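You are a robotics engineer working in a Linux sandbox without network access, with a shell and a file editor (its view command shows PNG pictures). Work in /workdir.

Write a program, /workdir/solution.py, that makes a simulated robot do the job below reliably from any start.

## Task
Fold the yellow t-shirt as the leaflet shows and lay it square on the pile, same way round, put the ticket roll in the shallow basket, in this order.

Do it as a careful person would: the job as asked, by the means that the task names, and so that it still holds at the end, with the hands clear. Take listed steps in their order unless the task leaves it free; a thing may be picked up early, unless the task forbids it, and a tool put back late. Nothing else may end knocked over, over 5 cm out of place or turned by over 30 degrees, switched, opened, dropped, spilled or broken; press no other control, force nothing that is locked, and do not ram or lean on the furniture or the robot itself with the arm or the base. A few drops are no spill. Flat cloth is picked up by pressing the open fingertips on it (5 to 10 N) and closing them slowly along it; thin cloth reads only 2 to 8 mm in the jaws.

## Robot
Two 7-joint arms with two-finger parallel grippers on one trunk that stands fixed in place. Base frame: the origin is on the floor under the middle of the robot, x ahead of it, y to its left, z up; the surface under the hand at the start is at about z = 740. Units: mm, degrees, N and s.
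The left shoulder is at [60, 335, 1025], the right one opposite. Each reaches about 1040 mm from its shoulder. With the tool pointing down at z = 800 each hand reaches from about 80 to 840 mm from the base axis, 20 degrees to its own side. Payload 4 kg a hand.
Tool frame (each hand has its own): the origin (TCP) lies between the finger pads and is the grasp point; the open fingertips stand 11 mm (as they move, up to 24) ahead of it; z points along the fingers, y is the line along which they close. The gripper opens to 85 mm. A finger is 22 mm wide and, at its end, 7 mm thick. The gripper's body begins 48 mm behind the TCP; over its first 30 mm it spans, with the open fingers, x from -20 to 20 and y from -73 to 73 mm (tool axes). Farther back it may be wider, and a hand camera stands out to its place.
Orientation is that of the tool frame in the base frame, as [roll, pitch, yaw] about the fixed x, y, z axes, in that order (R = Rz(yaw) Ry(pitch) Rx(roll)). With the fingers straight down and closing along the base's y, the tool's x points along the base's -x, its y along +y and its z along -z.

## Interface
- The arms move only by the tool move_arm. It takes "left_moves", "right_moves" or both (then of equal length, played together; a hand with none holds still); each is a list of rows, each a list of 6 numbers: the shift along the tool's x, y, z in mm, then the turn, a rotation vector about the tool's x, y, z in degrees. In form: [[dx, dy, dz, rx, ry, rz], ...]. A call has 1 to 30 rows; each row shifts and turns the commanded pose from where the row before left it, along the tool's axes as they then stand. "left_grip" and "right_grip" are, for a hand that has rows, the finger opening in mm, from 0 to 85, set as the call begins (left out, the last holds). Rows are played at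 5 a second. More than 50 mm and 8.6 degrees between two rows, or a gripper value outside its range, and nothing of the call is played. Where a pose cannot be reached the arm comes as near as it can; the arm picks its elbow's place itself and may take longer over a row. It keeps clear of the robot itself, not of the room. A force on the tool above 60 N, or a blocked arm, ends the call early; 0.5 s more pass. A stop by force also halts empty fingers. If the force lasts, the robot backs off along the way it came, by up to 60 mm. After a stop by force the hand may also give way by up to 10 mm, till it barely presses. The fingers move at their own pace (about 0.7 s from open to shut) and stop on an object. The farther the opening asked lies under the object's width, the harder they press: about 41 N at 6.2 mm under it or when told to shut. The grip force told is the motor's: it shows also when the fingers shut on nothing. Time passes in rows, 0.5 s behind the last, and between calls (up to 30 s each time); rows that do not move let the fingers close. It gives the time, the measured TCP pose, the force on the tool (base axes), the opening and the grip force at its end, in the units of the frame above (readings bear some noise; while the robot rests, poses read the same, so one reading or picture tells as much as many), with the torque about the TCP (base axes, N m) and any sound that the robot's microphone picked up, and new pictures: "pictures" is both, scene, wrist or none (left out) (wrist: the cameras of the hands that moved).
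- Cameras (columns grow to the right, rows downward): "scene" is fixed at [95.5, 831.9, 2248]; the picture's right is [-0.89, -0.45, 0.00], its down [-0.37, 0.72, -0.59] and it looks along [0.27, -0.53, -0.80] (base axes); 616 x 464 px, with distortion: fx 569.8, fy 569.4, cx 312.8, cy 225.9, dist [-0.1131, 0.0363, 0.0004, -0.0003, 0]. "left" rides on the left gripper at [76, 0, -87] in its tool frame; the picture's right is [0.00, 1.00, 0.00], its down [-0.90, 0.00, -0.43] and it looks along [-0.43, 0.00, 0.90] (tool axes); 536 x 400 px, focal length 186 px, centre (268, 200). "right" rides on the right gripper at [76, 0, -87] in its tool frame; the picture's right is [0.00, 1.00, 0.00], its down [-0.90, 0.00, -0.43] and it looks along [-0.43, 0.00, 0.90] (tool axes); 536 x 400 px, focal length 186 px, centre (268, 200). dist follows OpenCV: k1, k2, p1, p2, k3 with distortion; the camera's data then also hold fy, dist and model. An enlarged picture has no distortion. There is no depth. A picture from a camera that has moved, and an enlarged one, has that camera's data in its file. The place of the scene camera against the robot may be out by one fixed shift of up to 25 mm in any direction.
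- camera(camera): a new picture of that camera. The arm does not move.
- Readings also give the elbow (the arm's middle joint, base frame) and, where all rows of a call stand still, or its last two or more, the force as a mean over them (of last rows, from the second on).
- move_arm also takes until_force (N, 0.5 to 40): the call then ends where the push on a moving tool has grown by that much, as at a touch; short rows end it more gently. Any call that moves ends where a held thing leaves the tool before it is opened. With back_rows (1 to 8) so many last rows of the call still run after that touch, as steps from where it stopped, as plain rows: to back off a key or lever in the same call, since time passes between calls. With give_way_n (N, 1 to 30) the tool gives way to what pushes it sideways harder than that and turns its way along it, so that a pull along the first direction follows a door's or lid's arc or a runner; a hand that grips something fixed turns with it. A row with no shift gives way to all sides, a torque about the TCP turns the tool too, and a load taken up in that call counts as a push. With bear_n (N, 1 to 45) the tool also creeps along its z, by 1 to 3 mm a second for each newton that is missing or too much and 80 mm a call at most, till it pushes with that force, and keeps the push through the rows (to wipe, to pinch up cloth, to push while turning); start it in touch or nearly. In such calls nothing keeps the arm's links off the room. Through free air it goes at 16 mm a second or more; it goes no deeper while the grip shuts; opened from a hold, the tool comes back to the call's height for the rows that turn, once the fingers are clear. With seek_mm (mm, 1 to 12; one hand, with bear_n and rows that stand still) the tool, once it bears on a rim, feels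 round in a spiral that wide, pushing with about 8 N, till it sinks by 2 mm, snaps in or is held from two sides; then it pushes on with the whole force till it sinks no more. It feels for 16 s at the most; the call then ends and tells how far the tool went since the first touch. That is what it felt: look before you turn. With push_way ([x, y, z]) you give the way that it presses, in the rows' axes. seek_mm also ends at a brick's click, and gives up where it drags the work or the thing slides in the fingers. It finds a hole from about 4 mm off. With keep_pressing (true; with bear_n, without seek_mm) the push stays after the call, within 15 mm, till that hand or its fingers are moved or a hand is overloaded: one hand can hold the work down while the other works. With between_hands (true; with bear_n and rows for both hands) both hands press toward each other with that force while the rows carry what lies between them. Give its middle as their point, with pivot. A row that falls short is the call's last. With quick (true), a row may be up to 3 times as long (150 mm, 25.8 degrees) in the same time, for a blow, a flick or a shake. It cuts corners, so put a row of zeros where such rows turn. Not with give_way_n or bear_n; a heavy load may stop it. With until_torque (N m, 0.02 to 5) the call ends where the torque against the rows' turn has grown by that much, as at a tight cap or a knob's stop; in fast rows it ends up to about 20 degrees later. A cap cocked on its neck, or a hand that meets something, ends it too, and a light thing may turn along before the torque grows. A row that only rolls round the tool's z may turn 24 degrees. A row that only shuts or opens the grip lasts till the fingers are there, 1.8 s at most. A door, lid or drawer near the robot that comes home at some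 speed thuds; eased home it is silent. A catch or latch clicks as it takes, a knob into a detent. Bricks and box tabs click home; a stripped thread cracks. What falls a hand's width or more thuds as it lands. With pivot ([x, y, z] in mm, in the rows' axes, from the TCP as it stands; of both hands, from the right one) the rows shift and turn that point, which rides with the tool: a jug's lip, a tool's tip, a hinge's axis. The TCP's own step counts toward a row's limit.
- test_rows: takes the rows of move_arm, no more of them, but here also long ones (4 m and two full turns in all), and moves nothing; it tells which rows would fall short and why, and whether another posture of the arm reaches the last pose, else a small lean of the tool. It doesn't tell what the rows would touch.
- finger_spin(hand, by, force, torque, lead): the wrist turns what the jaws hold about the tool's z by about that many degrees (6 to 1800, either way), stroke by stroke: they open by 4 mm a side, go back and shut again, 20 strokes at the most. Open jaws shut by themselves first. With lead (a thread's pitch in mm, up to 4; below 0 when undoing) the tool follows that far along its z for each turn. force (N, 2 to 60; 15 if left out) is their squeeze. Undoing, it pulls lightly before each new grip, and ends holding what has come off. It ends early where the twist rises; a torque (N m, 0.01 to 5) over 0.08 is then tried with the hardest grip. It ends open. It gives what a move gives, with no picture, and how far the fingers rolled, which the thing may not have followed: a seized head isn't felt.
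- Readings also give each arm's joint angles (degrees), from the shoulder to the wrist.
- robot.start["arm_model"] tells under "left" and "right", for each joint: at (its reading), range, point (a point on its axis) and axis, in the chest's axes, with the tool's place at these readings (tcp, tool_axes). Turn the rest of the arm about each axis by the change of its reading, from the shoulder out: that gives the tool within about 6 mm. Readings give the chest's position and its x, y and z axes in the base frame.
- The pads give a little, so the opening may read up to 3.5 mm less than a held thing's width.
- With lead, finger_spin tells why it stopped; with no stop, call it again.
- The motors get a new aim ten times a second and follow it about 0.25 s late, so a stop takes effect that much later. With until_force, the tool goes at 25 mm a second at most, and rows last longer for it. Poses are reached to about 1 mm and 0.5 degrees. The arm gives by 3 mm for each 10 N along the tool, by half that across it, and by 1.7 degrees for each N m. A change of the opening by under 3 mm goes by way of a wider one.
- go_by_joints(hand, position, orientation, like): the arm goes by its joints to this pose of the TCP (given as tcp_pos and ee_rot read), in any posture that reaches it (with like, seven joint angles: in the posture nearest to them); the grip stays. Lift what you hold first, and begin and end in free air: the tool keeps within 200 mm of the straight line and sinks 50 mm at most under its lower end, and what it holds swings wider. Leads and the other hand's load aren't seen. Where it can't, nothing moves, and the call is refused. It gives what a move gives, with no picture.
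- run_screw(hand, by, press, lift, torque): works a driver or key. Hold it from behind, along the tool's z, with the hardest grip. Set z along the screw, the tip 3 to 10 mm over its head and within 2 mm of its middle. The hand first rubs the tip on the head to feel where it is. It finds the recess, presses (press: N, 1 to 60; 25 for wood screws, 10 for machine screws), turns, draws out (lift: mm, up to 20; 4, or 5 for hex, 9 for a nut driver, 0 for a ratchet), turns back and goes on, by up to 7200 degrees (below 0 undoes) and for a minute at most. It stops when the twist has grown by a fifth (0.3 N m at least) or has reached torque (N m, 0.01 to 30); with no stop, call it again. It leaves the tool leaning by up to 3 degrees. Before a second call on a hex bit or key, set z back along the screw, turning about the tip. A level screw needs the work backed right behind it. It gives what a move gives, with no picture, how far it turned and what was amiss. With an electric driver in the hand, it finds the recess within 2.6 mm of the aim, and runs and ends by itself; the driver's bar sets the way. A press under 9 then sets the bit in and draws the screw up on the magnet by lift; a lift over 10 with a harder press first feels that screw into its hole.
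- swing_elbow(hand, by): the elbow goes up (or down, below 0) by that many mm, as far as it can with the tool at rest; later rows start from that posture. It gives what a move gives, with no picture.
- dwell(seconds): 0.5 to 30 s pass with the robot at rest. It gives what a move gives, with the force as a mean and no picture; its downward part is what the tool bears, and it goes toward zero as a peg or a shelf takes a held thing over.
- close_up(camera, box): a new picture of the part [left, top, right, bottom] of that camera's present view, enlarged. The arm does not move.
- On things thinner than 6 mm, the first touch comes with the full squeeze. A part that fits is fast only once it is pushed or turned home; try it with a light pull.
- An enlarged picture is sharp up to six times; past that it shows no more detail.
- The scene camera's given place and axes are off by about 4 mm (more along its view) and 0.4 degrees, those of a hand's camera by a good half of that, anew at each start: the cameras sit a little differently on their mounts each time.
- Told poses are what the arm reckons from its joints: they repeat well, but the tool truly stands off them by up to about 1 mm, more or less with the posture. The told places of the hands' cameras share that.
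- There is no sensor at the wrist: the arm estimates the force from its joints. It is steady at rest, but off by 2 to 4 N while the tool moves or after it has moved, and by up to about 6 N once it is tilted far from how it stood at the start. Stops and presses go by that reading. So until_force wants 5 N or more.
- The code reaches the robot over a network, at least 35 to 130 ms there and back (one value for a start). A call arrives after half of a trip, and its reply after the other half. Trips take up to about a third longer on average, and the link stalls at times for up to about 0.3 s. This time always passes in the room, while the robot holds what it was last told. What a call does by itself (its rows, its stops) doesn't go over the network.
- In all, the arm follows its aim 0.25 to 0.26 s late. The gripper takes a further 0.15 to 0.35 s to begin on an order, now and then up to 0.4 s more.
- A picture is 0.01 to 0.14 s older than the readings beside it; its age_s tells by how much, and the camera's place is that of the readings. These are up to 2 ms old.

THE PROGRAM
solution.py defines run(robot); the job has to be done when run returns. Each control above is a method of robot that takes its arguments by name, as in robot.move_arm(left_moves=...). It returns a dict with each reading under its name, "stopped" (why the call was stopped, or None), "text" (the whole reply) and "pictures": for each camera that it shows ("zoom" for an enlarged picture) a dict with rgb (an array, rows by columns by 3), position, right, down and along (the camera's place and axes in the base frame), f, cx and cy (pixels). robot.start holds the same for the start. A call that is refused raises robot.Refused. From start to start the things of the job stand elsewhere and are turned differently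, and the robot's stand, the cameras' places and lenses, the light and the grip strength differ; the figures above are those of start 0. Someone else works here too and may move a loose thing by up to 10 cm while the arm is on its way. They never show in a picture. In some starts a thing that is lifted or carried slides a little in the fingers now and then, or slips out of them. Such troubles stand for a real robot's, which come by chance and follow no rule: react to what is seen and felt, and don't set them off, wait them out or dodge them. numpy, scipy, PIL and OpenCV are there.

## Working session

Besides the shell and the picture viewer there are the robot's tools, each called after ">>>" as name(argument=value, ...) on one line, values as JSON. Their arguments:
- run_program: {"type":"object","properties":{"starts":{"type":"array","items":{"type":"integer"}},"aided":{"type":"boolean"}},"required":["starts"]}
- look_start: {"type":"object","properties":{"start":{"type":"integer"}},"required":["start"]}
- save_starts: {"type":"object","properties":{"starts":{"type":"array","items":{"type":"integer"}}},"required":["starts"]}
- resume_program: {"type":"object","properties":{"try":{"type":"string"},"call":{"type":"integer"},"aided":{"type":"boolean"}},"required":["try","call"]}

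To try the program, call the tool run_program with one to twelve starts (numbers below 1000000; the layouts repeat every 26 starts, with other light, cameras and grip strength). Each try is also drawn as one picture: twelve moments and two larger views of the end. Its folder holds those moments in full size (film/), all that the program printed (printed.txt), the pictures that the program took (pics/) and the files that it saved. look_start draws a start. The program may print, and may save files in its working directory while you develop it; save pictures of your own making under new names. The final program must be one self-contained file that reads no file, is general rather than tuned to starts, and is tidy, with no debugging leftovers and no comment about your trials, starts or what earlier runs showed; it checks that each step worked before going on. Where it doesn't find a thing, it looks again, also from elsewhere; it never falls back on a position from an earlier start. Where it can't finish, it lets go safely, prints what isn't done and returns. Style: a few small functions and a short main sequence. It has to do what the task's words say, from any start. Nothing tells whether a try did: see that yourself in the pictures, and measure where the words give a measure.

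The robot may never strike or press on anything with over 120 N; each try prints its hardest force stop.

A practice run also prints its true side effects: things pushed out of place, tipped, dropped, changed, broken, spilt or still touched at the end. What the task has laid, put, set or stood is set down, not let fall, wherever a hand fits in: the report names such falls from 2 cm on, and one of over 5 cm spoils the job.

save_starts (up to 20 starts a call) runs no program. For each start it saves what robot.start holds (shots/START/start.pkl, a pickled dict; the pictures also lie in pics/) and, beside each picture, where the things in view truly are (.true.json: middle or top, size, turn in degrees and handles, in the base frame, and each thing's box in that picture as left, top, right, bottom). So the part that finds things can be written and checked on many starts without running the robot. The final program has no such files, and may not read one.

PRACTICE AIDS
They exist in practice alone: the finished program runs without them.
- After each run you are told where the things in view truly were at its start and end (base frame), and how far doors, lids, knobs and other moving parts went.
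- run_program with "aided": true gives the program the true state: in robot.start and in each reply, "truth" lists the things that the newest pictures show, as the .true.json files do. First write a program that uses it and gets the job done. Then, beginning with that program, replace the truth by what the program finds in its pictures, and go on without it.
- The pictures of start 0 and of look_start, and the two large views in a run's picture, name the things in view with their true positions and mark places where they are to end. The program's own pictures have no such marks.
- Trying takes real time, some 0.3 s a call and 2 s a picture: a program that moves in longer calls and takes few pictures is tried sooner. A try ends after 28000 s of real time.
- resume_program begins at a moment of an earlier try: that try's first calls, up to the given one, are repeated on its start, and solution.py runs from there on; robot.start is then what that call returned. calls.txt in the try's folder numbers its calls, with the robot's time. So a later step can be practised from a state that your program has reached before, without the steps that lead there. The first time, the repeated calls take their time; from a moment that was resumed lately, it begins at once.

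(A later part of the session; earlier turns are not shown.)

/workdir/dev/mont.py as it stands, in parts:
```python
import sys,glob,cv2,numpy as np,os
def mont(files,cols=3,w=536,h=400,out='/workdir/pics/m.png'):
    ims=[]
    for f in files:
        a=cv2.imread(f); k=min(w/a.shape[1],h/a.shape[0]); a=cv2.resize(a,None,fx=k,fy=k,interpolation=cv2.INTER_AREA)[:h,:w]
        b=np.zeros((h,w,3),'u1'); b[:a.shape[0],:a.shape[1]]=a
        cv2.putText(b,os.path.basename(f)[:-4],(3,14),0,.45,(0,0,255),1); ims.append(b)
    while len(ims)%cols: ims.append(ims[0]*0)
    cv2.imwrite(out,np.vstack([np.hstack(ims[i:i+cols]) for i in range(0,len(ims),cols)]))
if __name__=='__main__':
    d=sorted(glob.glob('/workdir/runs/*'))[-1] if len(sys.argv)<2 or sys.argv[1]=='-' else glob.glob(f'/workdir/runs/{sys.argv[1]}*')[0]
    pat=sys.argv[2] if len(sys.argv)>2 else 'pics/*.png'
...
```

>>> run_program(starts=[1,6,19,8,5,0], aided=true)

```text
start 1: the program ran to its end; ended at 238 s after 107 calls; force stops 3, the hardest at 87 N; side effects: prize tee is still touched; picture: runs/010_start1/film.png
truly, at the start (base frame, mm): yellow t-shirt middle [495.0, 383.0, 782.0], its own corners (two of the hem, then the upper outer ends) [[476.0, 349.0, 746.0], [488.0, 407.0, 745.0], [472.0, 467.0, 745.0], [542.0, 331.0, 745.0]], the middle of its top edge [486.0, 427.0, 796.0], 18% lying open; ticket roll middle [735.0, -332.0, 755.0], turned -91.0 degrees; shallow basket middle [486.0, 384.0, 770.0], turned -90.0 degrees; raffle lollipop carton middle [780.0, 425.0, 890.0], turned -92.0 degrees; raffle lollipop carton middle [780.0, 425.0, 790.0], turned -88.0 degrees; folded yellow t-shirt middle [489.0, -315.0, 771.0], turned -82.0 degrees; folded yellow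 t-shirt middle [501.0, -305.0, 750.0], turned -85.0 degrees
truly, at the end (base frame, mm): yellow t-shirt middle [477.0, 103.0, 751.0], its own corners (two of the hem, then the upper outer ends) [[292.0, -35.0, 742.0], [584.0, -59.0, 742.0], [655.0, 216.0, 746.0], [392.0, 208.0, 741.0]], the middle of its top edge [459.0, 225.0, 742.0], 59% lying open; ticket roll middle [735.0, -332.0, 755.0], turned -91.0 degrees; shirt basket top [355.0, 345.0, 744.0], turned -102.0 degrees; leaflet middle [846.0, 70.0, 873.0], turned -84.0 degrees; raffle lollipop carton middle [780.0, 425.0, 790.0], turned -88.0 degrees; raffle lollipop carton middle [780.0, 425.0, 890.0], turned -92.0 degrees; raffle lollipop carton middle [900.0, 425.0, 790.0], turned -88.0 degrees; shallow basket middle [355.0, 345.0, 770.0], turned -102.0 degrees; folded yellow t-shirt middle [501.0, -305.0, 750.0], turned -85.0 degrees; folded yellow t-shirt middle [489.0, -315.0, 771.0], turned -82.0 degrees; raffle lollipop carton middle [900.0, 425.0, 890.0], turned -92.0 degrees

start 6: the program ran to its end; ended at 241 s after 106 calls; force stops 1, the hardest at 76 N; side effects: prize tee is still touched; picture: runs/010_start6/film.png
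truly, at the start (base frame, mm): yellow t-shirt middle [637.0, 354.0, 782.0], its own corners (two of the hem, then the upper outer ends) [[605.0, 332.0, 746.0], [641.0, 378.0, 745.0], [654.0, 440.0, 745.0], [656.0, 286.0, 745.0]], the middle of its top edge [649.0, 398.0, 796.0], 18% lying open; ticket roll middle [780.0, -265.0, 755.0], turned 142.0 degrees; shallow basket middle [629.0, 359.0, 770.0], turned -117.0 degrees; folded yellow t-shirt middle [582.0, -335.0, 771.0], turned -87.0 degrees; folded yellow t-shirt middle [593.0, -330.0, 750.0], turned -89.0 degrees
truly, at the end (base frame, mm): yellow t-shirt middle [556.0, 7.0, 746.0], its own corners (two of the hem, then the upper outer ends) [[737.0, 204.0, 742.0], [775.0, -72.0, 742.0], [526.0, -213.0, 747.0], [470.0, 164.0, 762.0]], the middle of its top edge [496.0, -23.0, 746.0], 74% lying open; ticket roll middle [780.0, -265.0, 755.0], turned 142.0 degrees; shirt basket top [676.0, 348.0, 744.0], turned -180.0 degrees; shallow basket middle [676.0, 348.0, 770.0], turned -180.0 degrees; leaflet middle [941.0, 97.0, 873.0], turned -79.0 degrees; raffle lollipop carton middle [880.0, 425.0, 790.0], turned -88.0 degrees; raffle lollipop carton middle [884.0, 426.0, 890.0], turned -88.0 degrees; folded yellow t-shirt middle [595.0, -335.0, 750.0], turned -89.0 degrees; folded yellow t-shirt middle [583.0, -341.0, 771.0], turned -86.0 degrees; raffle sign middle [989.0, -357.0, 803.0], turned -90.0 degrees; raffle lollipop carton middle [1000.0, 425.0, 890.0], turned -92.0 degrees

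start 19: the program ran to its end; ended at 23 s after 17 calls; force stops 0; side effects: none; picture: runs/010_start19/film.png
truly, at the start (base frame, mm): yellow t-shirt middle [490.0, 457.0, 782.0], its own corners (two of the hem, then the upper outer ends) [[466.0, 426.0, 746.0], [486.0, 482.0, 745.0], [480.0, 544.0, 745.0], [528.0, 398.0, 745.0]], the middle of its top edge [488.0, 502.0, 796.0], 18% lying open; ticket roll middle [748.0, -164.0, 755.0], turned -102.0 degrees; shallow basket middle [481.0, 459.0, 770.0], turned -99.0 degrees; raffle lollipop carton middle [780.0, 525.0, 890.0], turned -92.0 degrees; raffle lollipop carton middle [780.0, 525.0, 790.0], turned -88.0 degrees; folded yellow t-shirt middle [464.0, -292.0, 771.0], turned -113.0 degrees; folded yellow t-shirt middle [473.0, -287.0, 750.0], turned -116.0 degrees
truly, at the end (base frame, mm): yellow t-shirt middle [490.0, 457.0, 782.0], its own corners (two of the hem, then the upper outer ends) [[466.0, 426.0, 746.0], [486.0, 482.0, 745.0], [480.0, 544.0, 745.0], [528.0, 398.0, 745.0]], the middle of its top edge [488.0, 502.0, 796.0], 18% lying open; ticket roll middle [748.0, -164.0, 755.0], turned -102.0 degrees; shallow basket middle [481.0, 459.0, 770.0], turned -99.0 degrees
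Not done: the shirt is not folded on the pile and the ticket roll is not in the basket (the pile was not found).

start 8: the program ran to its end; ended at 24 s after 17 calls; force stops 0; side effects: none; picture: runs/010_start8/film.png
truly, at the start (base frame, mm): yellow t-shirt middle [550.0, 226.0, 782.0], its own corners (two of the hem, then the upper outer ends) [[532.0, 192.0, 746.0], [542.0, 250.0, 745.0], [525.0, 311.0, 745.0], [598.0, 175.0, 745.0]], the middle of its top edge [540.0, 271.0, 796.0], 18% lying open; ticket roll middle [705.0, -381.0, 755.0], turned -57.0 degrees; raffle lollipop carton middle [780.0, 325.0, 890.0], turned -92.0 degrees; shallow basket middle [540.0, 227.0, 770.0], turned -89.0 degrees; raffle lollipop carton middle [780.0, 325.0, 790.0], turned -88.0 degrees; raffle lollipop carton middle [900.0, 325.0, 890.0], turned -92.0 degrees; raffle lollipop carton middle [900.0, 325.0, 790.0], turned -88.0 degrees; folded yellow t-shirt middle [481.0, -388.0, 771.0], turned -55.0 degrees; folded yellow t-shirt middle [485.0, -382.0, 750.0], turned -57.0 degrees
truly, at the end (base frame, mm): yellow t-shirt middle [550.0, 226.0, 782.0], its own corners (two of the hem, then the upper outer ends) [[532.0, 192.0, 746.0], [542.0, 250.0, 745.0], [525.0, 311.0, 745.0], [598.0, 175.0, 745.0]], the middle of its top edge [540.0, 271.0, 796.0], 18% lying open; ticket roll middle [705.0, -381.0, 755.0], turned -57.0 degrees; shallow basket middle [540.0, 227.0, 770.0], turned -89.0 degrees
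Not done: the shirt is not folded on the pile and the ticket roll is not in the basket (the pile was not found).

start 5: the program ran to its end; ended at 228 s after 104 calls; force stops 0; side effects: prize tee is still touched; picture: runs/010_start5/film.png
truly, at the start (base frame, mm): yellow t-shirt middle [531.0, 88.0, 782.0], its own corners (two of the hem, then the upper outer ends) [[498.0, 68.0, 746.0], [537.0, 112.0, 745.0], [554.0, 172.0, 745.0], [545.0, 19.0, 745.0]], the middle of its top edge [546.0, 131.0, 796.0], 18% lying open; ticket roll middle [743.0, -547.0, 755.0], turned 85.0 degrees; shallow basket middle [523.0, 93.0, 770.0], turned -121.0 degrees; raffle lollipop carton middle [830.0, 175.0, 890.0], turned -92.0 degrees; raffle lollipop carton middle [830.0, 175.0, 790.0], turned -88.0 degrees; raffle lollipop carton middle [950.0, 175.0, 890.0], turned -92.0 degrees
truly, at the end (base frame, mm): yellow t-shirt middle [466.0, -239.0, 746.0], its own corners (two of the hem, then the upper outer ends) [[381.0, -505.0, 757.0], [552.0, -275.0, 758.0], [390.0, -4.0, 742.0], [657.0, -335.0, 749.0]], the middle of its top edge [549.0, -103.0, 742.0], 59% lying open; ticket roll middle [743.0, -547.0, 755.0], turned 85.0 degrees; shirt basket top [473.0, 41.0, 856.0], turned -144.0 degrees; shallow basket middle [452.0, 26.0, 862.0], turned -144.0 degrees; folded yellow t-shirt middle [541.0, -553.0, 771.0], turned -60.0 degrees; folded yellow t-shirt middle [547.0, -548.0, 750.0], turned -63.0 degrees

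start 0: the program ran to its end; ended at 83 s after 41 calls; force stops 0; side effects: prize tee on the floor; picture: runs/010_start0/film.png
truly, at the start (base frame, mm): yellow t-shirt middle [469.0, 145.0, 782.0], its own corners (two of the hem, then the upper outer ends) [[444.0, 116.0, 746.0], [467.0, 170.0, 745.0], [464.0, 233.0, 745.0], [504.0, 85.0, 745.0]], the middle of its top edge [469.0, 191.0, 796.0], 18% lying open; ticket roll middle [785.0, -459.0, 755.0], turned 9.0 degrees; folded yellow t-shirt middle [451.0, -505.0, 771.0], turned -74.0 degrees; shallow basket middle [460.0, 148.0, 770.0], turned -102.0 degrees; folded yellow t-shirt middle [460.0, -493.0, 750.0], turned -76.0 degrees; raffle lollipop carton middle [780.0, 225.0, 890.0], turned -92.0 degrees; mint chew carton middle [780.0, -747.0, 890.0], turned -93.0 degrees
truly, at the end (base frame, mm): yellow t-shirt middle [308.0, -31.0, 19.0], its own corners (two of the hem, then the upper outer ends) [[396.0, -282.0, 2.0], [229.0, -117.0, 2.0], [328.0, 57.0, 1.0], [318.0, -51.0, 1.0]], the middle of its top edge [248.0, 102.0, 40.0], 33% lying open; ticket roll middle [785.0, -459.0, 755.0], turned 9.0 degrees; shirt basket top [365.0, 110.0, 744.0], turned -102.0 degrees; shallow basket middle [365.0, 110.0, 770.0], turned -102.0 degrees; folded yellow t-shirt middle [451.0, -505.0, 771.0], turned -74.0 degrees; folded yellow t-shirt middle [460.0, -493.0, 750.0], turned -76.0 degrees
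solution.py:260: RuntimeWarning: overflow encountered in multiply
  return CELL * cv2.distanceTransform((~mask).astype(np.uint8), cv2.DIST_L2, 5)
Not done: the shirt is not folded on the pile and the ticket roll is not in the basket (the shirt is not on the table).
```

```bash
cd /workdir; cut -c1-250 runs/010_start1/log.txt | head -75
```

```text
## turn 1
1 [6|5.6] experiment>__init__ l[ 403  334 1115][0 6 0] F[2 1 0] w85.1 r[ 403 -335 1114][0 6 0] F[ 0 -1  0] w85.1 
   truth [[476, 349, 746], [488, 407, 745], [472, 467, 745], [542, 331, 745]] [486.0, 427.0, 796.0] 0.18 867.0
2 [7|6.4] __init__>search l[ 403  335 1114][0 6 0] F[2 1 1] w85.1 
4 [9|7.3] __init__>search r[ 403 -335 1113][0 6 0] F[ 1 -1  0] w85.1 
6 [12|8.4] __init__>locate r[ 417 -315 1053][0 0 0] F[-1  0  1] w85.1 
8 [16|11.4] __init__>search l[ 368   34 1114][0 6 0] F[0 0 1] w85.1 
10 [20|13.7] __init__>search l[ 507   33 1114][0 6 0] F[ 1  1 -1] w85.1 
12 [23|15.8] __init__>search l[ 560   33 1112][ 0 24  0] F[-1  2  0] w85.1 
## site [487. 382. -90.] [ 482.3 -315.6  188.7] [217.4 179.2] [ 729.  -330.   -63.4] 286.0 [751.   59.    4.9] spread [292.    4.4   4. ]
15 [30|20.0] take_from_basket>locate l[ 423  382 1054][0 0 0] F[0 0 1] w85.1 
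## site [486. 383. -90.] [ 482.3 -315.6  188.7] [217.4 179.2] [ 729.  -330.   -63.4] 286.0 [751.   59.    4.9] spread [292.    4.4   4. ]
17 [34|22.2] take_from_basket>fetch r[ 437 -462 1114][0 0 0] F[0 0 0] w85.1 
18 [56|26.1] fetch>pinch>press l[470 464 794][-73   0   0] F[0 0 1] w45.1 
19 [69|27.1] fetch>pinch>press l[470 464 772][-73   0   0] F[0 1 2] w45.1 
   truth [[476, 349, 746], [488, 407, 745], [471, 467, 745], [542, 331, 745]] [488.0, 433.0, 788.0] 0.18 864.0
20 [79|27.9] fetch>pinch>press l[469 464 771][-73   0   0] F[1 2 3] w45.5 
21 [89|28.6] fetch>pinch>press l[470 464 770][-73   0   0] F[1 2 6] w45.5 
22 [147|32.2] fetch>pinch>grip l[470 464 772][-73   0   0] F[-1 -1 12] w7.8 
   truth [[477, 349, 746], [489, 407, 745], [467, 471, 746], [543, 331, 745]] [489.0, 438.0, 787.0] 0.17 863.0
23 [218|35.6] take_from_basket>fetch>carry l[ 464  466 1284][-73  15  -6] F[ 0  2 -3] w7.0 
   truth [[493, 409, 863], [439, 445, 1012], [468, 471, 1256], [435, 421, 903]] [431.0, 485.0, 1144.0] 0.09 1296.0
24 [306|40.9] fetch>trail>carry l[ 333 -183  779][-110    0   -9] F[-1  0  2] w6.7 
   truth [[428, 96, 742], [402, 14, 773], [336, -180, 751], [350, 84, 741]] [257.0, -113.0, 694.0] 0.36 793.0
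25 [330|42.6] trail>release>grip l[ 333 -183  780][-110    0   -9] F[0 0 0] w44.8 
   truth [[428, 96, 742], [402, 12, 771], [343, -177, 756], [350, 84, 741]] [261.0, -110.0, 682.0] 0.37 795.0
26 [345|44.2] fetch>trail>release l[ 317 -184  876][-110    0   -9] F[0 1 0] w44.8 
   truth [[428, 96, 742], [402, 12, 770], [349, -177, 762], [350, 84, 741]] [264.0, -108.0, 677.0] 0.36 798.0
27 [356|47.8] take_from_basket>locate l[ 422  384 1055][0 0 0] F[1 0 0] w44.8 
## site [486. 382. -90.] [ 482.3 -315.6  188.7] [217.4 179.2] [ 729.  -330.   -63.4] 286.0 [751.   59.    4.9] spread [292.    4.4   4. ]
29 [362|51.3] fold_and_stack>spread_out>look l[ 437  189 1115][0 0 0] F[ 1  1 -1] w84.7 r[ 437 -152 1114][0 0 0] F[0 0 0] w85.1 
## n031_spread area 48936.0 print 0.0 {'flat': (0.689, array([268.9, 159.8, -94. ,   0. , 400. ])), 'creased': (0.846, array([215.5, -18.9, -30.4,   3.6,   7. ]))}
32 [377|56.3] lift_and_lay>pinch>press l[417  95 785][69  0  0] F[1 1 2] w35.9 r[ 305 -222  784][52  0  0] F[0 0 0] w35.9 
   truth [[428, 96, 742], [402, 12, 770], [347, -173, 765], [350, 84, 741]] [266.0, -108.0, 676.0] 0.36 797.0
33 [392|57.3] lift_and_lay>pinch>press l[418  95 766][69  0  0] F[0 2 7] w36.3 r[ 304 -222  766][52  0  0] F[-2  3 14] w37.7 
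   truth [[425, 98, 741], [402, 12, 770], [340, -172, 770], [350, 84, 741]] [265.0, -109.0, 677.0] 0.36 792.0
34 [488|63.6] lift_and_lay>pinch>grip l[419  94 767][69  0  0] F[3 1 8] w5.9 r[ 304 -221  768][52  0  0] F[-2  2 19] w7.0 
   truth [[425, 106, 741], [401, 11, 769], [345, -176, 771], [348, 84, 741]] [265.0, -116.0, 685.0] 0.36 793.0
35 [521|65.4] spread_out>lift_and_lay>carry l[416  95 875][69  0 -9] F[0 0 0] w4.1 r[ 306 -223  874][52  0  9] F[0 0 0] w5.9 
   truth [[422, 102, 848], [395, -2, 808], [342, -166, 878], [298, 57, 742]] [274.0, -175.0, 718.0] 0.3 898.0
36 [589|68.7] spread_out>lift_and_lay>pull_taut l[434 146 874][69  0 -9] F[ 0 -3  2] w4.1 r[ 288 -275  873][52  0  9] F[1 2 1] w5.9 stopped in row 13 (left hand): the force on the tool changed by as much as was asked; the commanded pose now lies on t
   truth [[439, 153, 847], [413, -52, 748], [285, -211, 882], [285, 22, 660]] [268.0, -226.0, 714.0] 0.27 897.0
37 [705|74.6] spread_out>lift_and_lay>carry l[327 222 770][89  0 -9] F[ 1 -1  0] w4.1 r[ 326 -194  770][72  0  9] F[0 0 3] w5.9 
   truth [[328, 231, 742], [465, 43, 756], [307, -133, 778], [594, 40, 747]] [461.0, -180.0, 742.0] 0.53 794.0
38 [749|77.2] lift_and_lay>release>grip l[327 222 770][89  0 -9] F[1 1 0] w35.9 r[ 326 -194  769][72  0  9] F[0 0 1] w35.9 
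   truth [[326, 235, 743], [465, 43, 756], [278, -138, 759], [594, 40, 747]] [464.0, -180.0, 742.0] 0.55 787.0
39 [760|78.7] spread_out>lift_and_lay>release l[303 223 864][89  0 -9] F[ 2  0 -1] w35.9 r[ 302 -195  865][72  0  9] F[ 0  0 -1] w35.9 
   truth [[326, 235, 743], [465, 43, 756], [266, -137, 742], [594, 40, 747]] [463.0, -180.0, 742.0] 0.55 786.0
40 [766|81.9] fold_and_stack>spread_out>look l[ 437  189 1115][0 0 0] F[ 0  1 -1] w85.1 r[ 437 -151 1114][0 0 0] F[ 0  0 -1] w85.1 
## n042_spread area 80492.0 print 388.0 {'flat': (0.691, array([ 423.9,  162.8, -106.4,    0. ,  400. ])), 'creased': (0.872, array([ 477. , -187. , -231. ,   50.4,   36. ]))}
43 [776|86.1] lift_and_lay>pinch>press l[320 223 785][-64   0   0] F[ 1 -1  1] w36.3 r[ 412 -206  783][-74   0   0] F[-1  0  0] w35.9 
44 [783|87.0] lift_and_lay>pinch>press l[319 223 764][-64   0   0] F[0 1 5] w36.3 r[ 413 -205  766][-74   0   0] F[-2 -1  9] w36.3 
   truth [[324, 237, 743], [465, 43, 756], [266, -137, 742], [594, 40, 747]] [463.0, -180.0, 742.0] 0.55 786.0
45 [793|87.8] lift_and_lay>pinch>press l[320 223 764][-64   0   0] F[0 2 6] w36.6 r[ 414 -205  766][-74   0   0] F[-1  0  9] w36.3 
46 [870|94.2] lift_and_lay>pinch>grip l[321 223 765][-64   1   0] F[ 3  1 11] w5.2 r[ 413 -205  767][-73   0   0] F[-3  0 12] w3.7 
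   truth [[316, 236, 741], [465, 41, 756], [271, -143, 744], [593, 37, 747]] [450.0, -182.0, 742.0] 0.54 786.0
47 [888|95.6] spread_out>lift_and_lay>carry l[320 223 874][-64   0  -9] F[1 1 1] w4.8 r[ 412 -204  874][-74   0   9] F[-1  0 -1] w3.7 
   truth [[314, 232, 848], [436, 39, 764], [296, -166, 741], [531, 11, 748]] [415.0, -186.0, 814.0] 0.36 874.0
48 [914|98.1] spread_out>lift_and_lay>pull_taut l[311 259 874][-64   0  -9] F[-1 -2 -1] w4.8 r[ 419 -240  874][-74   0   9] F[0 3 1] w3.7 stopped in row 9 (left hand): the force on the tool changed by as much as was asked; the commanded pose now lies
   truth [[306, 268, 848], [397, 43, 792], [310, -184, 741], [461, 20, 747]] [418.0, -206.0, 819.0] 0.26 874.0
49 [982|103.7] spread_out>lift_and_lay>carry l[388 264 825][-77   4  -8] F[0 1 5] w4.8 r[ 370 -216  798][-86   0   9] F[0 2 0] w3.7 stopped in row 23 (left hand): the force on the tool passed its limit at 87 N (the readings are from after the stop); 
   truth [[387, 274, 801], [433, 45, 754], [448, -163, 741], [545, -2, 745]] [385.0, -190.0, 747.0] 0.34 822.0
!! MISHAP the cloth slipped or the hands were stopped
50 [1002|105.9] lower>release>grip l[389 264 824][-77   3  -8] F[2 1 4] w35.5 r[ 371 -217  799][-86   0   9] F[ 0 -1 -1] w36.3  !! stops so far: 1, the hardest at 87 N
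   truth [[390, 260, 779], [432, 49, 756], [446, -156, 741], [550, -3, 745]] [370.0, -174.0, 748.0] 0.42 785.0
51 [1004|107.3] fold_and_stack>lower>release l[372 264 919][-77   4  -8] F[0 0 0] w35.5 r[ 355 -217  894][-86   0   9] F[0 0 0] w36.3  !! stops so far: 1, the hardest at 87 N
52 [1007|110.4] fold_and_stack>spread_out>look l[ 437  190 1113][0 0 0] F[2 1 1] w85.1 r[ 438 -151 1114][0 0 0] F[-1  1  0] w85.1  !! stops so far: 1, the hardest at 87 N
## n054_spread area 57212.0 print 0.0 {'flat': (0.581, array([ 381.4, -196.8,  108.6,    0. ,  400. ])), 'creased': (0.7, array([ 124.3,  101.7, -393. ,  198. ,    0. ]))}
55 [1017|114.9] lift_and_lay>pinch>press l[375 246 823][-67   0   0] F[1 0 4] w35.5 r[ 403 -196  823][-85   0   0] F[0 0 1] w36.3 stopped in row 15 (left hand): the force on the tool passed its limit at 60 N (the readings are from after the stop); th
   truth [[391, 259, 780], [432, 49, 756], [446, -156, 741], [550, -3, 745]] [370.0, -174.0, 747.0] 0.42 785.0
56 [1024|116.3] lift_and_lay>pinch>press l[378 246 782][-67   1   0] F[2 1 5] w44.8 r[ 402 -196  773][-85   0   0] F[-1  1  0] w36.3 stopped in row 3 (left hand): the force on the tool passed its limit at 60 N (the readings are from after the stop); 
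   truth [[380, 248, 783], [432, 49, 756], [445, -156, 741], [550, -3, 745]] [370.0, -174.0, 748.0] 0.41 791.0
57 [1031|117.0] lift_and_lay>pinch>press l[379 247 780][-67   1   0] F[0 0 6] w57.0 r[ 402 -196  770][-85   0   0] F[0 1 1] w36.3  !! stops so far: 3, the hardest at 87 N
   truth [[386, 250, 783], [432, 49, 756], [445, -156, 741], [550, -3, 745]] [370.0, -174.0, 748.0] 0.42 791.0
58 [1037|117.8] lift_and_lay>pinch>press l[379 247 779][-67   1   0] F[0 0 7] w57.0 r[ 402 -196  767][-85   0   0] F[0 0 2] w36.3  !! stops so far: 3, the hardest at 87 N
```

View /workdir/runs/010_start1/film.png

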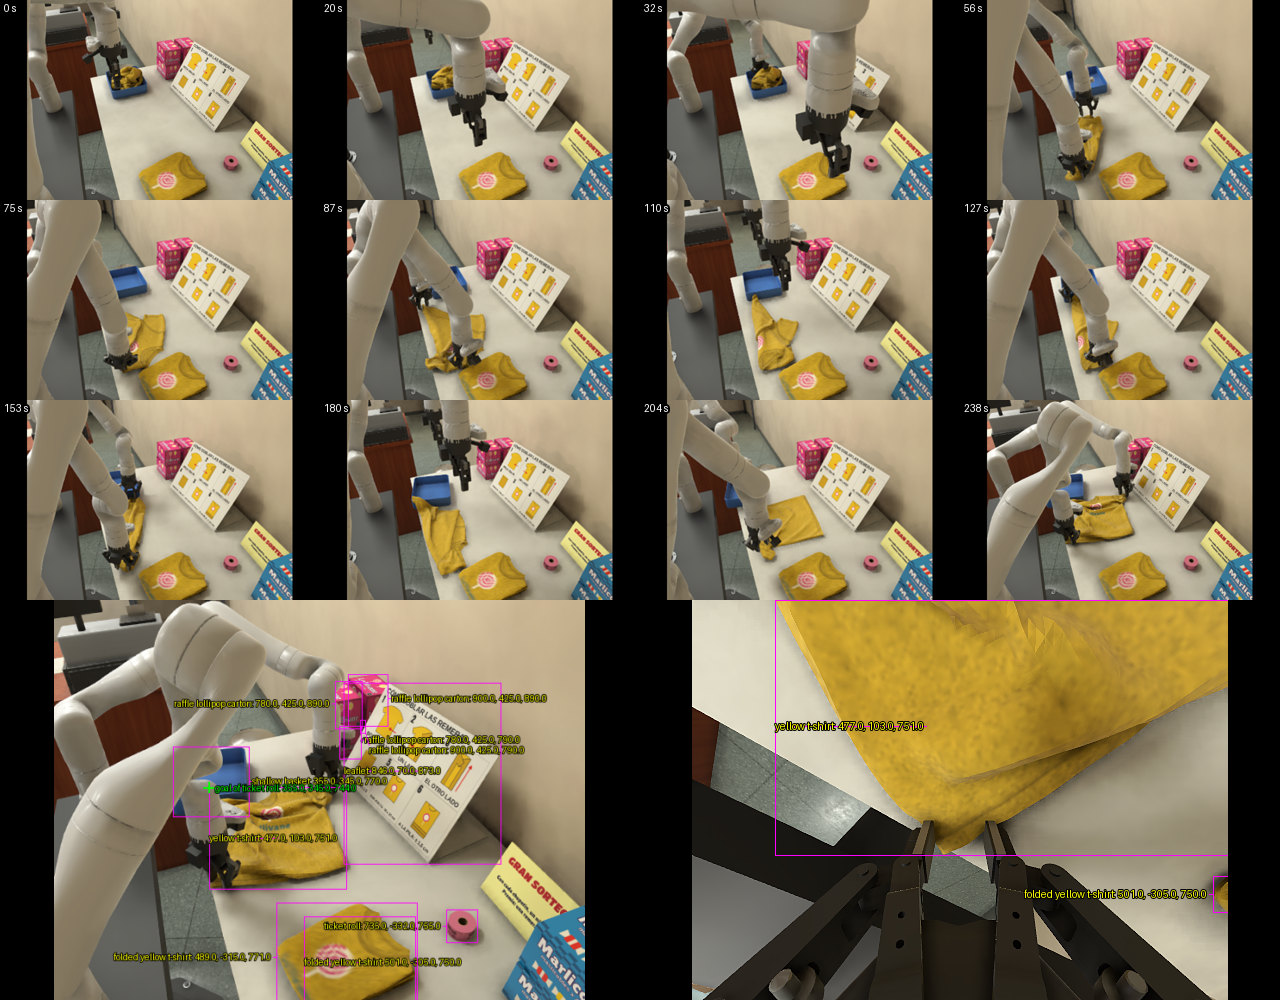

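```bash
cd /workdir && cat > dev/mm.py <<'E'
"""mm.py run_number [cols] [w] [glob]: montage of note pictures of all starts of a run"""
import sys,glob,cv2,numpy as np,os
cols=int(sys.argv[2]) if len(sys.argv)>2 else 6; w=int(sys.argv[3]) if len(sys.argv)>3 else 300; h=w*52//66; pat=sys.argv[4] if len(sys.argv)>4 else 'n*.png'
ims=[]
for d in sorted(glob.glob(f'/workdir/runs/{sys.argv[1]}*')):
    for f in sorted(glob.glob(d+'/'+pat)):
        a=cv2.imread(f); k=min(w/a.shape[1],h/a.shape[0]); a=cv2.resize(a,None,fx=k,fy=k,interpolation=cv2.INTER_AREA)[:h,:w]
        b=np.zeros((h,w,3),'u1'); b[:a.shape[0],:a.shape[1]]=a; b[:,-2:]=0; b[-2:]=0
        cv2.putText(b,d.split('start')[-1]+':'+os.path.basename(f)[1:-4],(3,14),0,.5,(0,0,255),1); ims.append(b)
while len(ims)%cols: ims.append(ims[0]*0)
cv2.imwrite('/workdir/pics/m.png',np.vstack([np.hstack(ims[i:i+cols]) for i in range(0,len(ims),cols)])); print(len(ims))
E
python3 dev/mm.py 010 5 360; for s in 6 5 0; do echo == $s; grep '##\|!! M\|stopped' runs/010_start$s/log.txt | cut -c1-215 | sed 's/array//g; s/  */ /g; s/the force on the tool//'; done
```

```text
25
== 6
## turn 1
## site [628.4 354.8 62.8] [ 579.3 -334.4 182.4] [215. 180.2] [ 776.8 -260.6 -63.4] 392.0 [843.5 73.4 10.8] spread [392. -14.4 8. ]
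## site [629.6 355.7 63. ] [ 579.3 -334.4 182.4] [215. 180.2] [ 776.8 -260.6 -63.4] 392.0 [843.5 73.4 10.8] spread [392. -14.4 8. ]
## site [630.1 354.7 62.9] [ 579.3 -334.4 182.4] [215. 180.2] [ 776.8 -260.6 -63.4] 392.0 [843.5 73.4 10.8] spread [392. -14.4 8. ]
## n032_spread area 49432.0 print 0.0 {'flat': (0.611, ([403.4, 123.8, -86. , 0. , 400. ])), 'creased': (0.753, ([ 413.5, 117.8, -448. , 270. , 0. ]))}
37 [606|69.4] spread_out>lift_and_lay>pull_taut l[473 165 875][-75 0 -10] F[ 0 -3 0] w3.7 r[ 556 -266 872][-68 0 9] F[-2 4 -1] w7.1 stopped in row 14 (left hand):  changed by as much as
## n043_spread area 74492.0 print 320.0 {'flat': (0.691, ([257.6, 26.8, -16.5, 0. , 400. ])), 'creased': (0.82, ([ 608.5, -184. , -225.8, 46.2, 41. ]))}
48 [939|99.8] spread_out>lift_and_lay>pull_taut l[425 242 874][-64 0 -9] F[ 0 -3 0] w4.0 r[ 445 -234 873][-87 0 9] F[-3 3 1] w4.7 stopped in row 10 (left hand):  changed by as much as
## n054_spread area 80900.0 print 316.0 {'flat': (0.696, ([ 527.2, 159.5, -104.3, 0. , 400. ])), 'creased': (0.896, ([ 597.8, -178.6, -227.3, 45.6, 36. ]))}
60 [1214|129.9] spread_out>lift_and_lay>pull_taut l[675 -2 870][-17 -1 -9] F[-2 -1 0] w4.0 r[ 504 -232 874][-77 0 9] F[2 1 0] w3.7 stopped in row 6 (left hand):  changed by as much as w
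## n066_spread area 104648.0 print 0.0 {'flat': (0.801, ([424.7, -74. , 22. , 0. , 400. ])), 'creased': (0.871, ([ 441.8, -108.1, -332.4, 266.1, 121. ]))}
72 [1455|156.0] spread_out>lift_and_lay>pull_taut l[753 235 875][63 0 -8] F[-3 -2 -1] w3.1 r[ 434 -154 874][48 0 9] F[3 1 2] w3.7 stopped in row 11 (left hand):  changed by as much as was as
## n078_spread area 79380.0 print 0.0 {'flat': (0.761, ([433.8, 200.5, -91.2, 0. , 400. ])), 'creased': (0.896, ([ 321.8, -190.7, -302.4, 121.2, 23. ]))}
85 [1737|190.9] spread_out>lift_and_lay>carry l[484 280 820][-80 4 -9] F[ 0 2 -2] w4.3 r[ 465 -214 790][-61 0 9] F[ 1 -1 -1] w4.0 stopped in row 23 (left hand):  passed its limit at 76 
!! MISHAP the cloth slipped or the hands were stopped
## n090_spread area 86768.0 print 608.0 {'flat': (0.683, ([ 403.3, -179.5, 60.7, 0. , 400. ])), 'creased': (0.924, ([ 642.1, -100.6, -220.8, 38.1, 41. ]))}
96 [1886|212.9] spread_out>lift_and_lay>pull_taut l[705 90 877][-11 -1 -10] F[-2 -3 1] w4.3 r[ 498 -198 876][-71 0 9] F[1 3 2] w4.0 stopped in row 6 (left hand):  changed by as much as w
## n102_spread area 109140.0 print 0.0 {'flat': (0.832, ([345.9, -22.5, 11. , 0. , 400. ])), 'creased': (0.908, ([ 343.3, -22.6, -349. , 174.9, 124. ]))}
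!! MISHAP the fingers did not get hold of the cloth
== 5
## turn 0
## site [519.3 95.8 59. ] [ 540.9 -554.1 209.7] [219.8 182.6] [ 742.2 -545.6 -71.6] 340.0 [ 808.5 -172.4 -2.2] spread [ 334. -244.1 0. ]
## site [520.6 91. 59. ] [ 540.9 -554.1 209.7] [219.8 182.6] [ 742.2 -545.6 -71.6] 340.0 [ 808.5 -172.4 -2.2] spread [ 334. -244.1 0. ]
## site [520.3 92.8 59. ] [ 540.9 -554.1 209.7] [219.8 182.6] [ 742.2 -545.6 -71.6] 340.0 [ 808.5 -172.4 -2.2] spread [ 334. -244.1 0. ]
## n032_spread area 44664.0 print 0.0 {'flat': (0.453, ([ 764.4, -178.8, -130. , 0. , 400. ])), 'creased': (0.725, ([ 600.6, -549.1, -276.7, 270. , 0. ]))}
39 [605|66.7] spread_out>lift_and_lay>pull_taut l[649 -80 874][76 3 -9] F[-2 -4 1] w4.3 r[ 435 -507 873][82 0 9] F[ 2 4 -1] w5.0 stopped in row 14 (left hand):  changed by as much as was a
## n045_spread area 62832.0 print 0.0 {'flat': (0.689, ([ 474.8, -449.3, 121.6, 0. , 400. ])), 'creased': (0.794, ([ 445.3, -464. , -243. , 54. , 16. ]))}
51 [908|95.8] spread_out>lift_and_lay>pull_taut l[376 -9 873][-67 0 -9] F[-1 -2 0] w6.1 r[ 416 -502 873][-64 0 9] F[-1 3 -1] w5.0 stopped in row 8 (left hand):  changed by as much as 
## n057_spread area 66372.0 print 0.0 {'flat': (0.695, ([ 445.6, -89.6, -114.4, 0. , 400. ])), 'creased': (0.867, ([ 179.7, -423. , -315.3, 124.5, 4. ]))}
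64 [1210|126.5] spread_out>lift_and_lay>pull_taut l[ 564 -283 873][-36 12 -18] F[-1 -3 2] w3.2 r[ 336 -532 875][75 0 9] F[ 4 3 -1] w4.0 stopped in row 15 (left hand):  changed by as much 
## n070_spread area 106040.0 print 0.0 {'flat': (0.846, ([ 265.8, -194.9, -3.6, 0. , 400. ])), 'creased': (0.875, ([ 500. , -485.7, -272.2, 184.8, 92. ]))}
## n081_spread area 107292.0 print 0.0 {'flat': (0.823, ([611.6, 9.5, -92.6, 0. , 400. ])), 'creased': (0.956, ([609.3, 17.9, -92.1, 175.2, 120. ]))}
!! MISHAP a place is out of the left hand's reach
## n084_spread area 107300.0 print 0.0 {'flat': (0.822, ([614.8, 9.1, -93.2, 0. , 400. ])), 'creased': (0.861, ([ 621.2, -39.4, -455.4, 361.2, 163. ]))}
90 [1750|188.8] spread_out>lift_and_lay>pull_taut l[432 -59 877][-65 1 -9] F[ 2 -1 -1] w3.6 r[ 735 -104 870][55 -1 9] F[-3 2 0] w3.6 stopped in row 5 (left hand):  changed by as much as w
## n097_spread area 115112.0 print 1168.0 {'flat': (0.866, ([ 290.5, -253.6, -3.4, 0. , 400. ])), 'creased': (0.941, ([ 288.7, -277.7, -359.5, 262.8, 134. ]))}
== 0
## turn 0
## site [462.2 147.1 77.4] [ 447.2 -504.5 197.1] [216.9 179.4] None 286.0 [ 650.6 -108.3 -10.8] spread [ 202. -144.5 -8. ]
## site [462.1 144.6 77.5] [ 447.2 -504.5 197.1] [216.9 179.4] None 286.0 [ 650.6 -108.3 -10.8] spread [ 202. -144.5 -8. ]
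## site [461.3 144. 77.5] [ 447.2 -504.5 197.1] [216.9 179.4] None 286.0 [ 650.6 -108.3 -10.8] spread [ 202. -144.5 -8. ]
## n029_spread area 47212.0 print 0.0 {'flat': (0.796, ([ 462.8, -116.5, -28.2, 0. , 400. ])), 'creased': (0.768, ([ 528.6, -10.6, -468. , 273.3, 11. ]))}
35 [539|67.0] spread_out>lift_and_lay>pull_taut l[615 54 876][-59 0 -9] F[ 0 -5 0] w2.7 r[ 396 -386 874][3 0 9] F[3 4 0] w3.0 stopped in row 22 (left hand):  changed by as much as was aske
```

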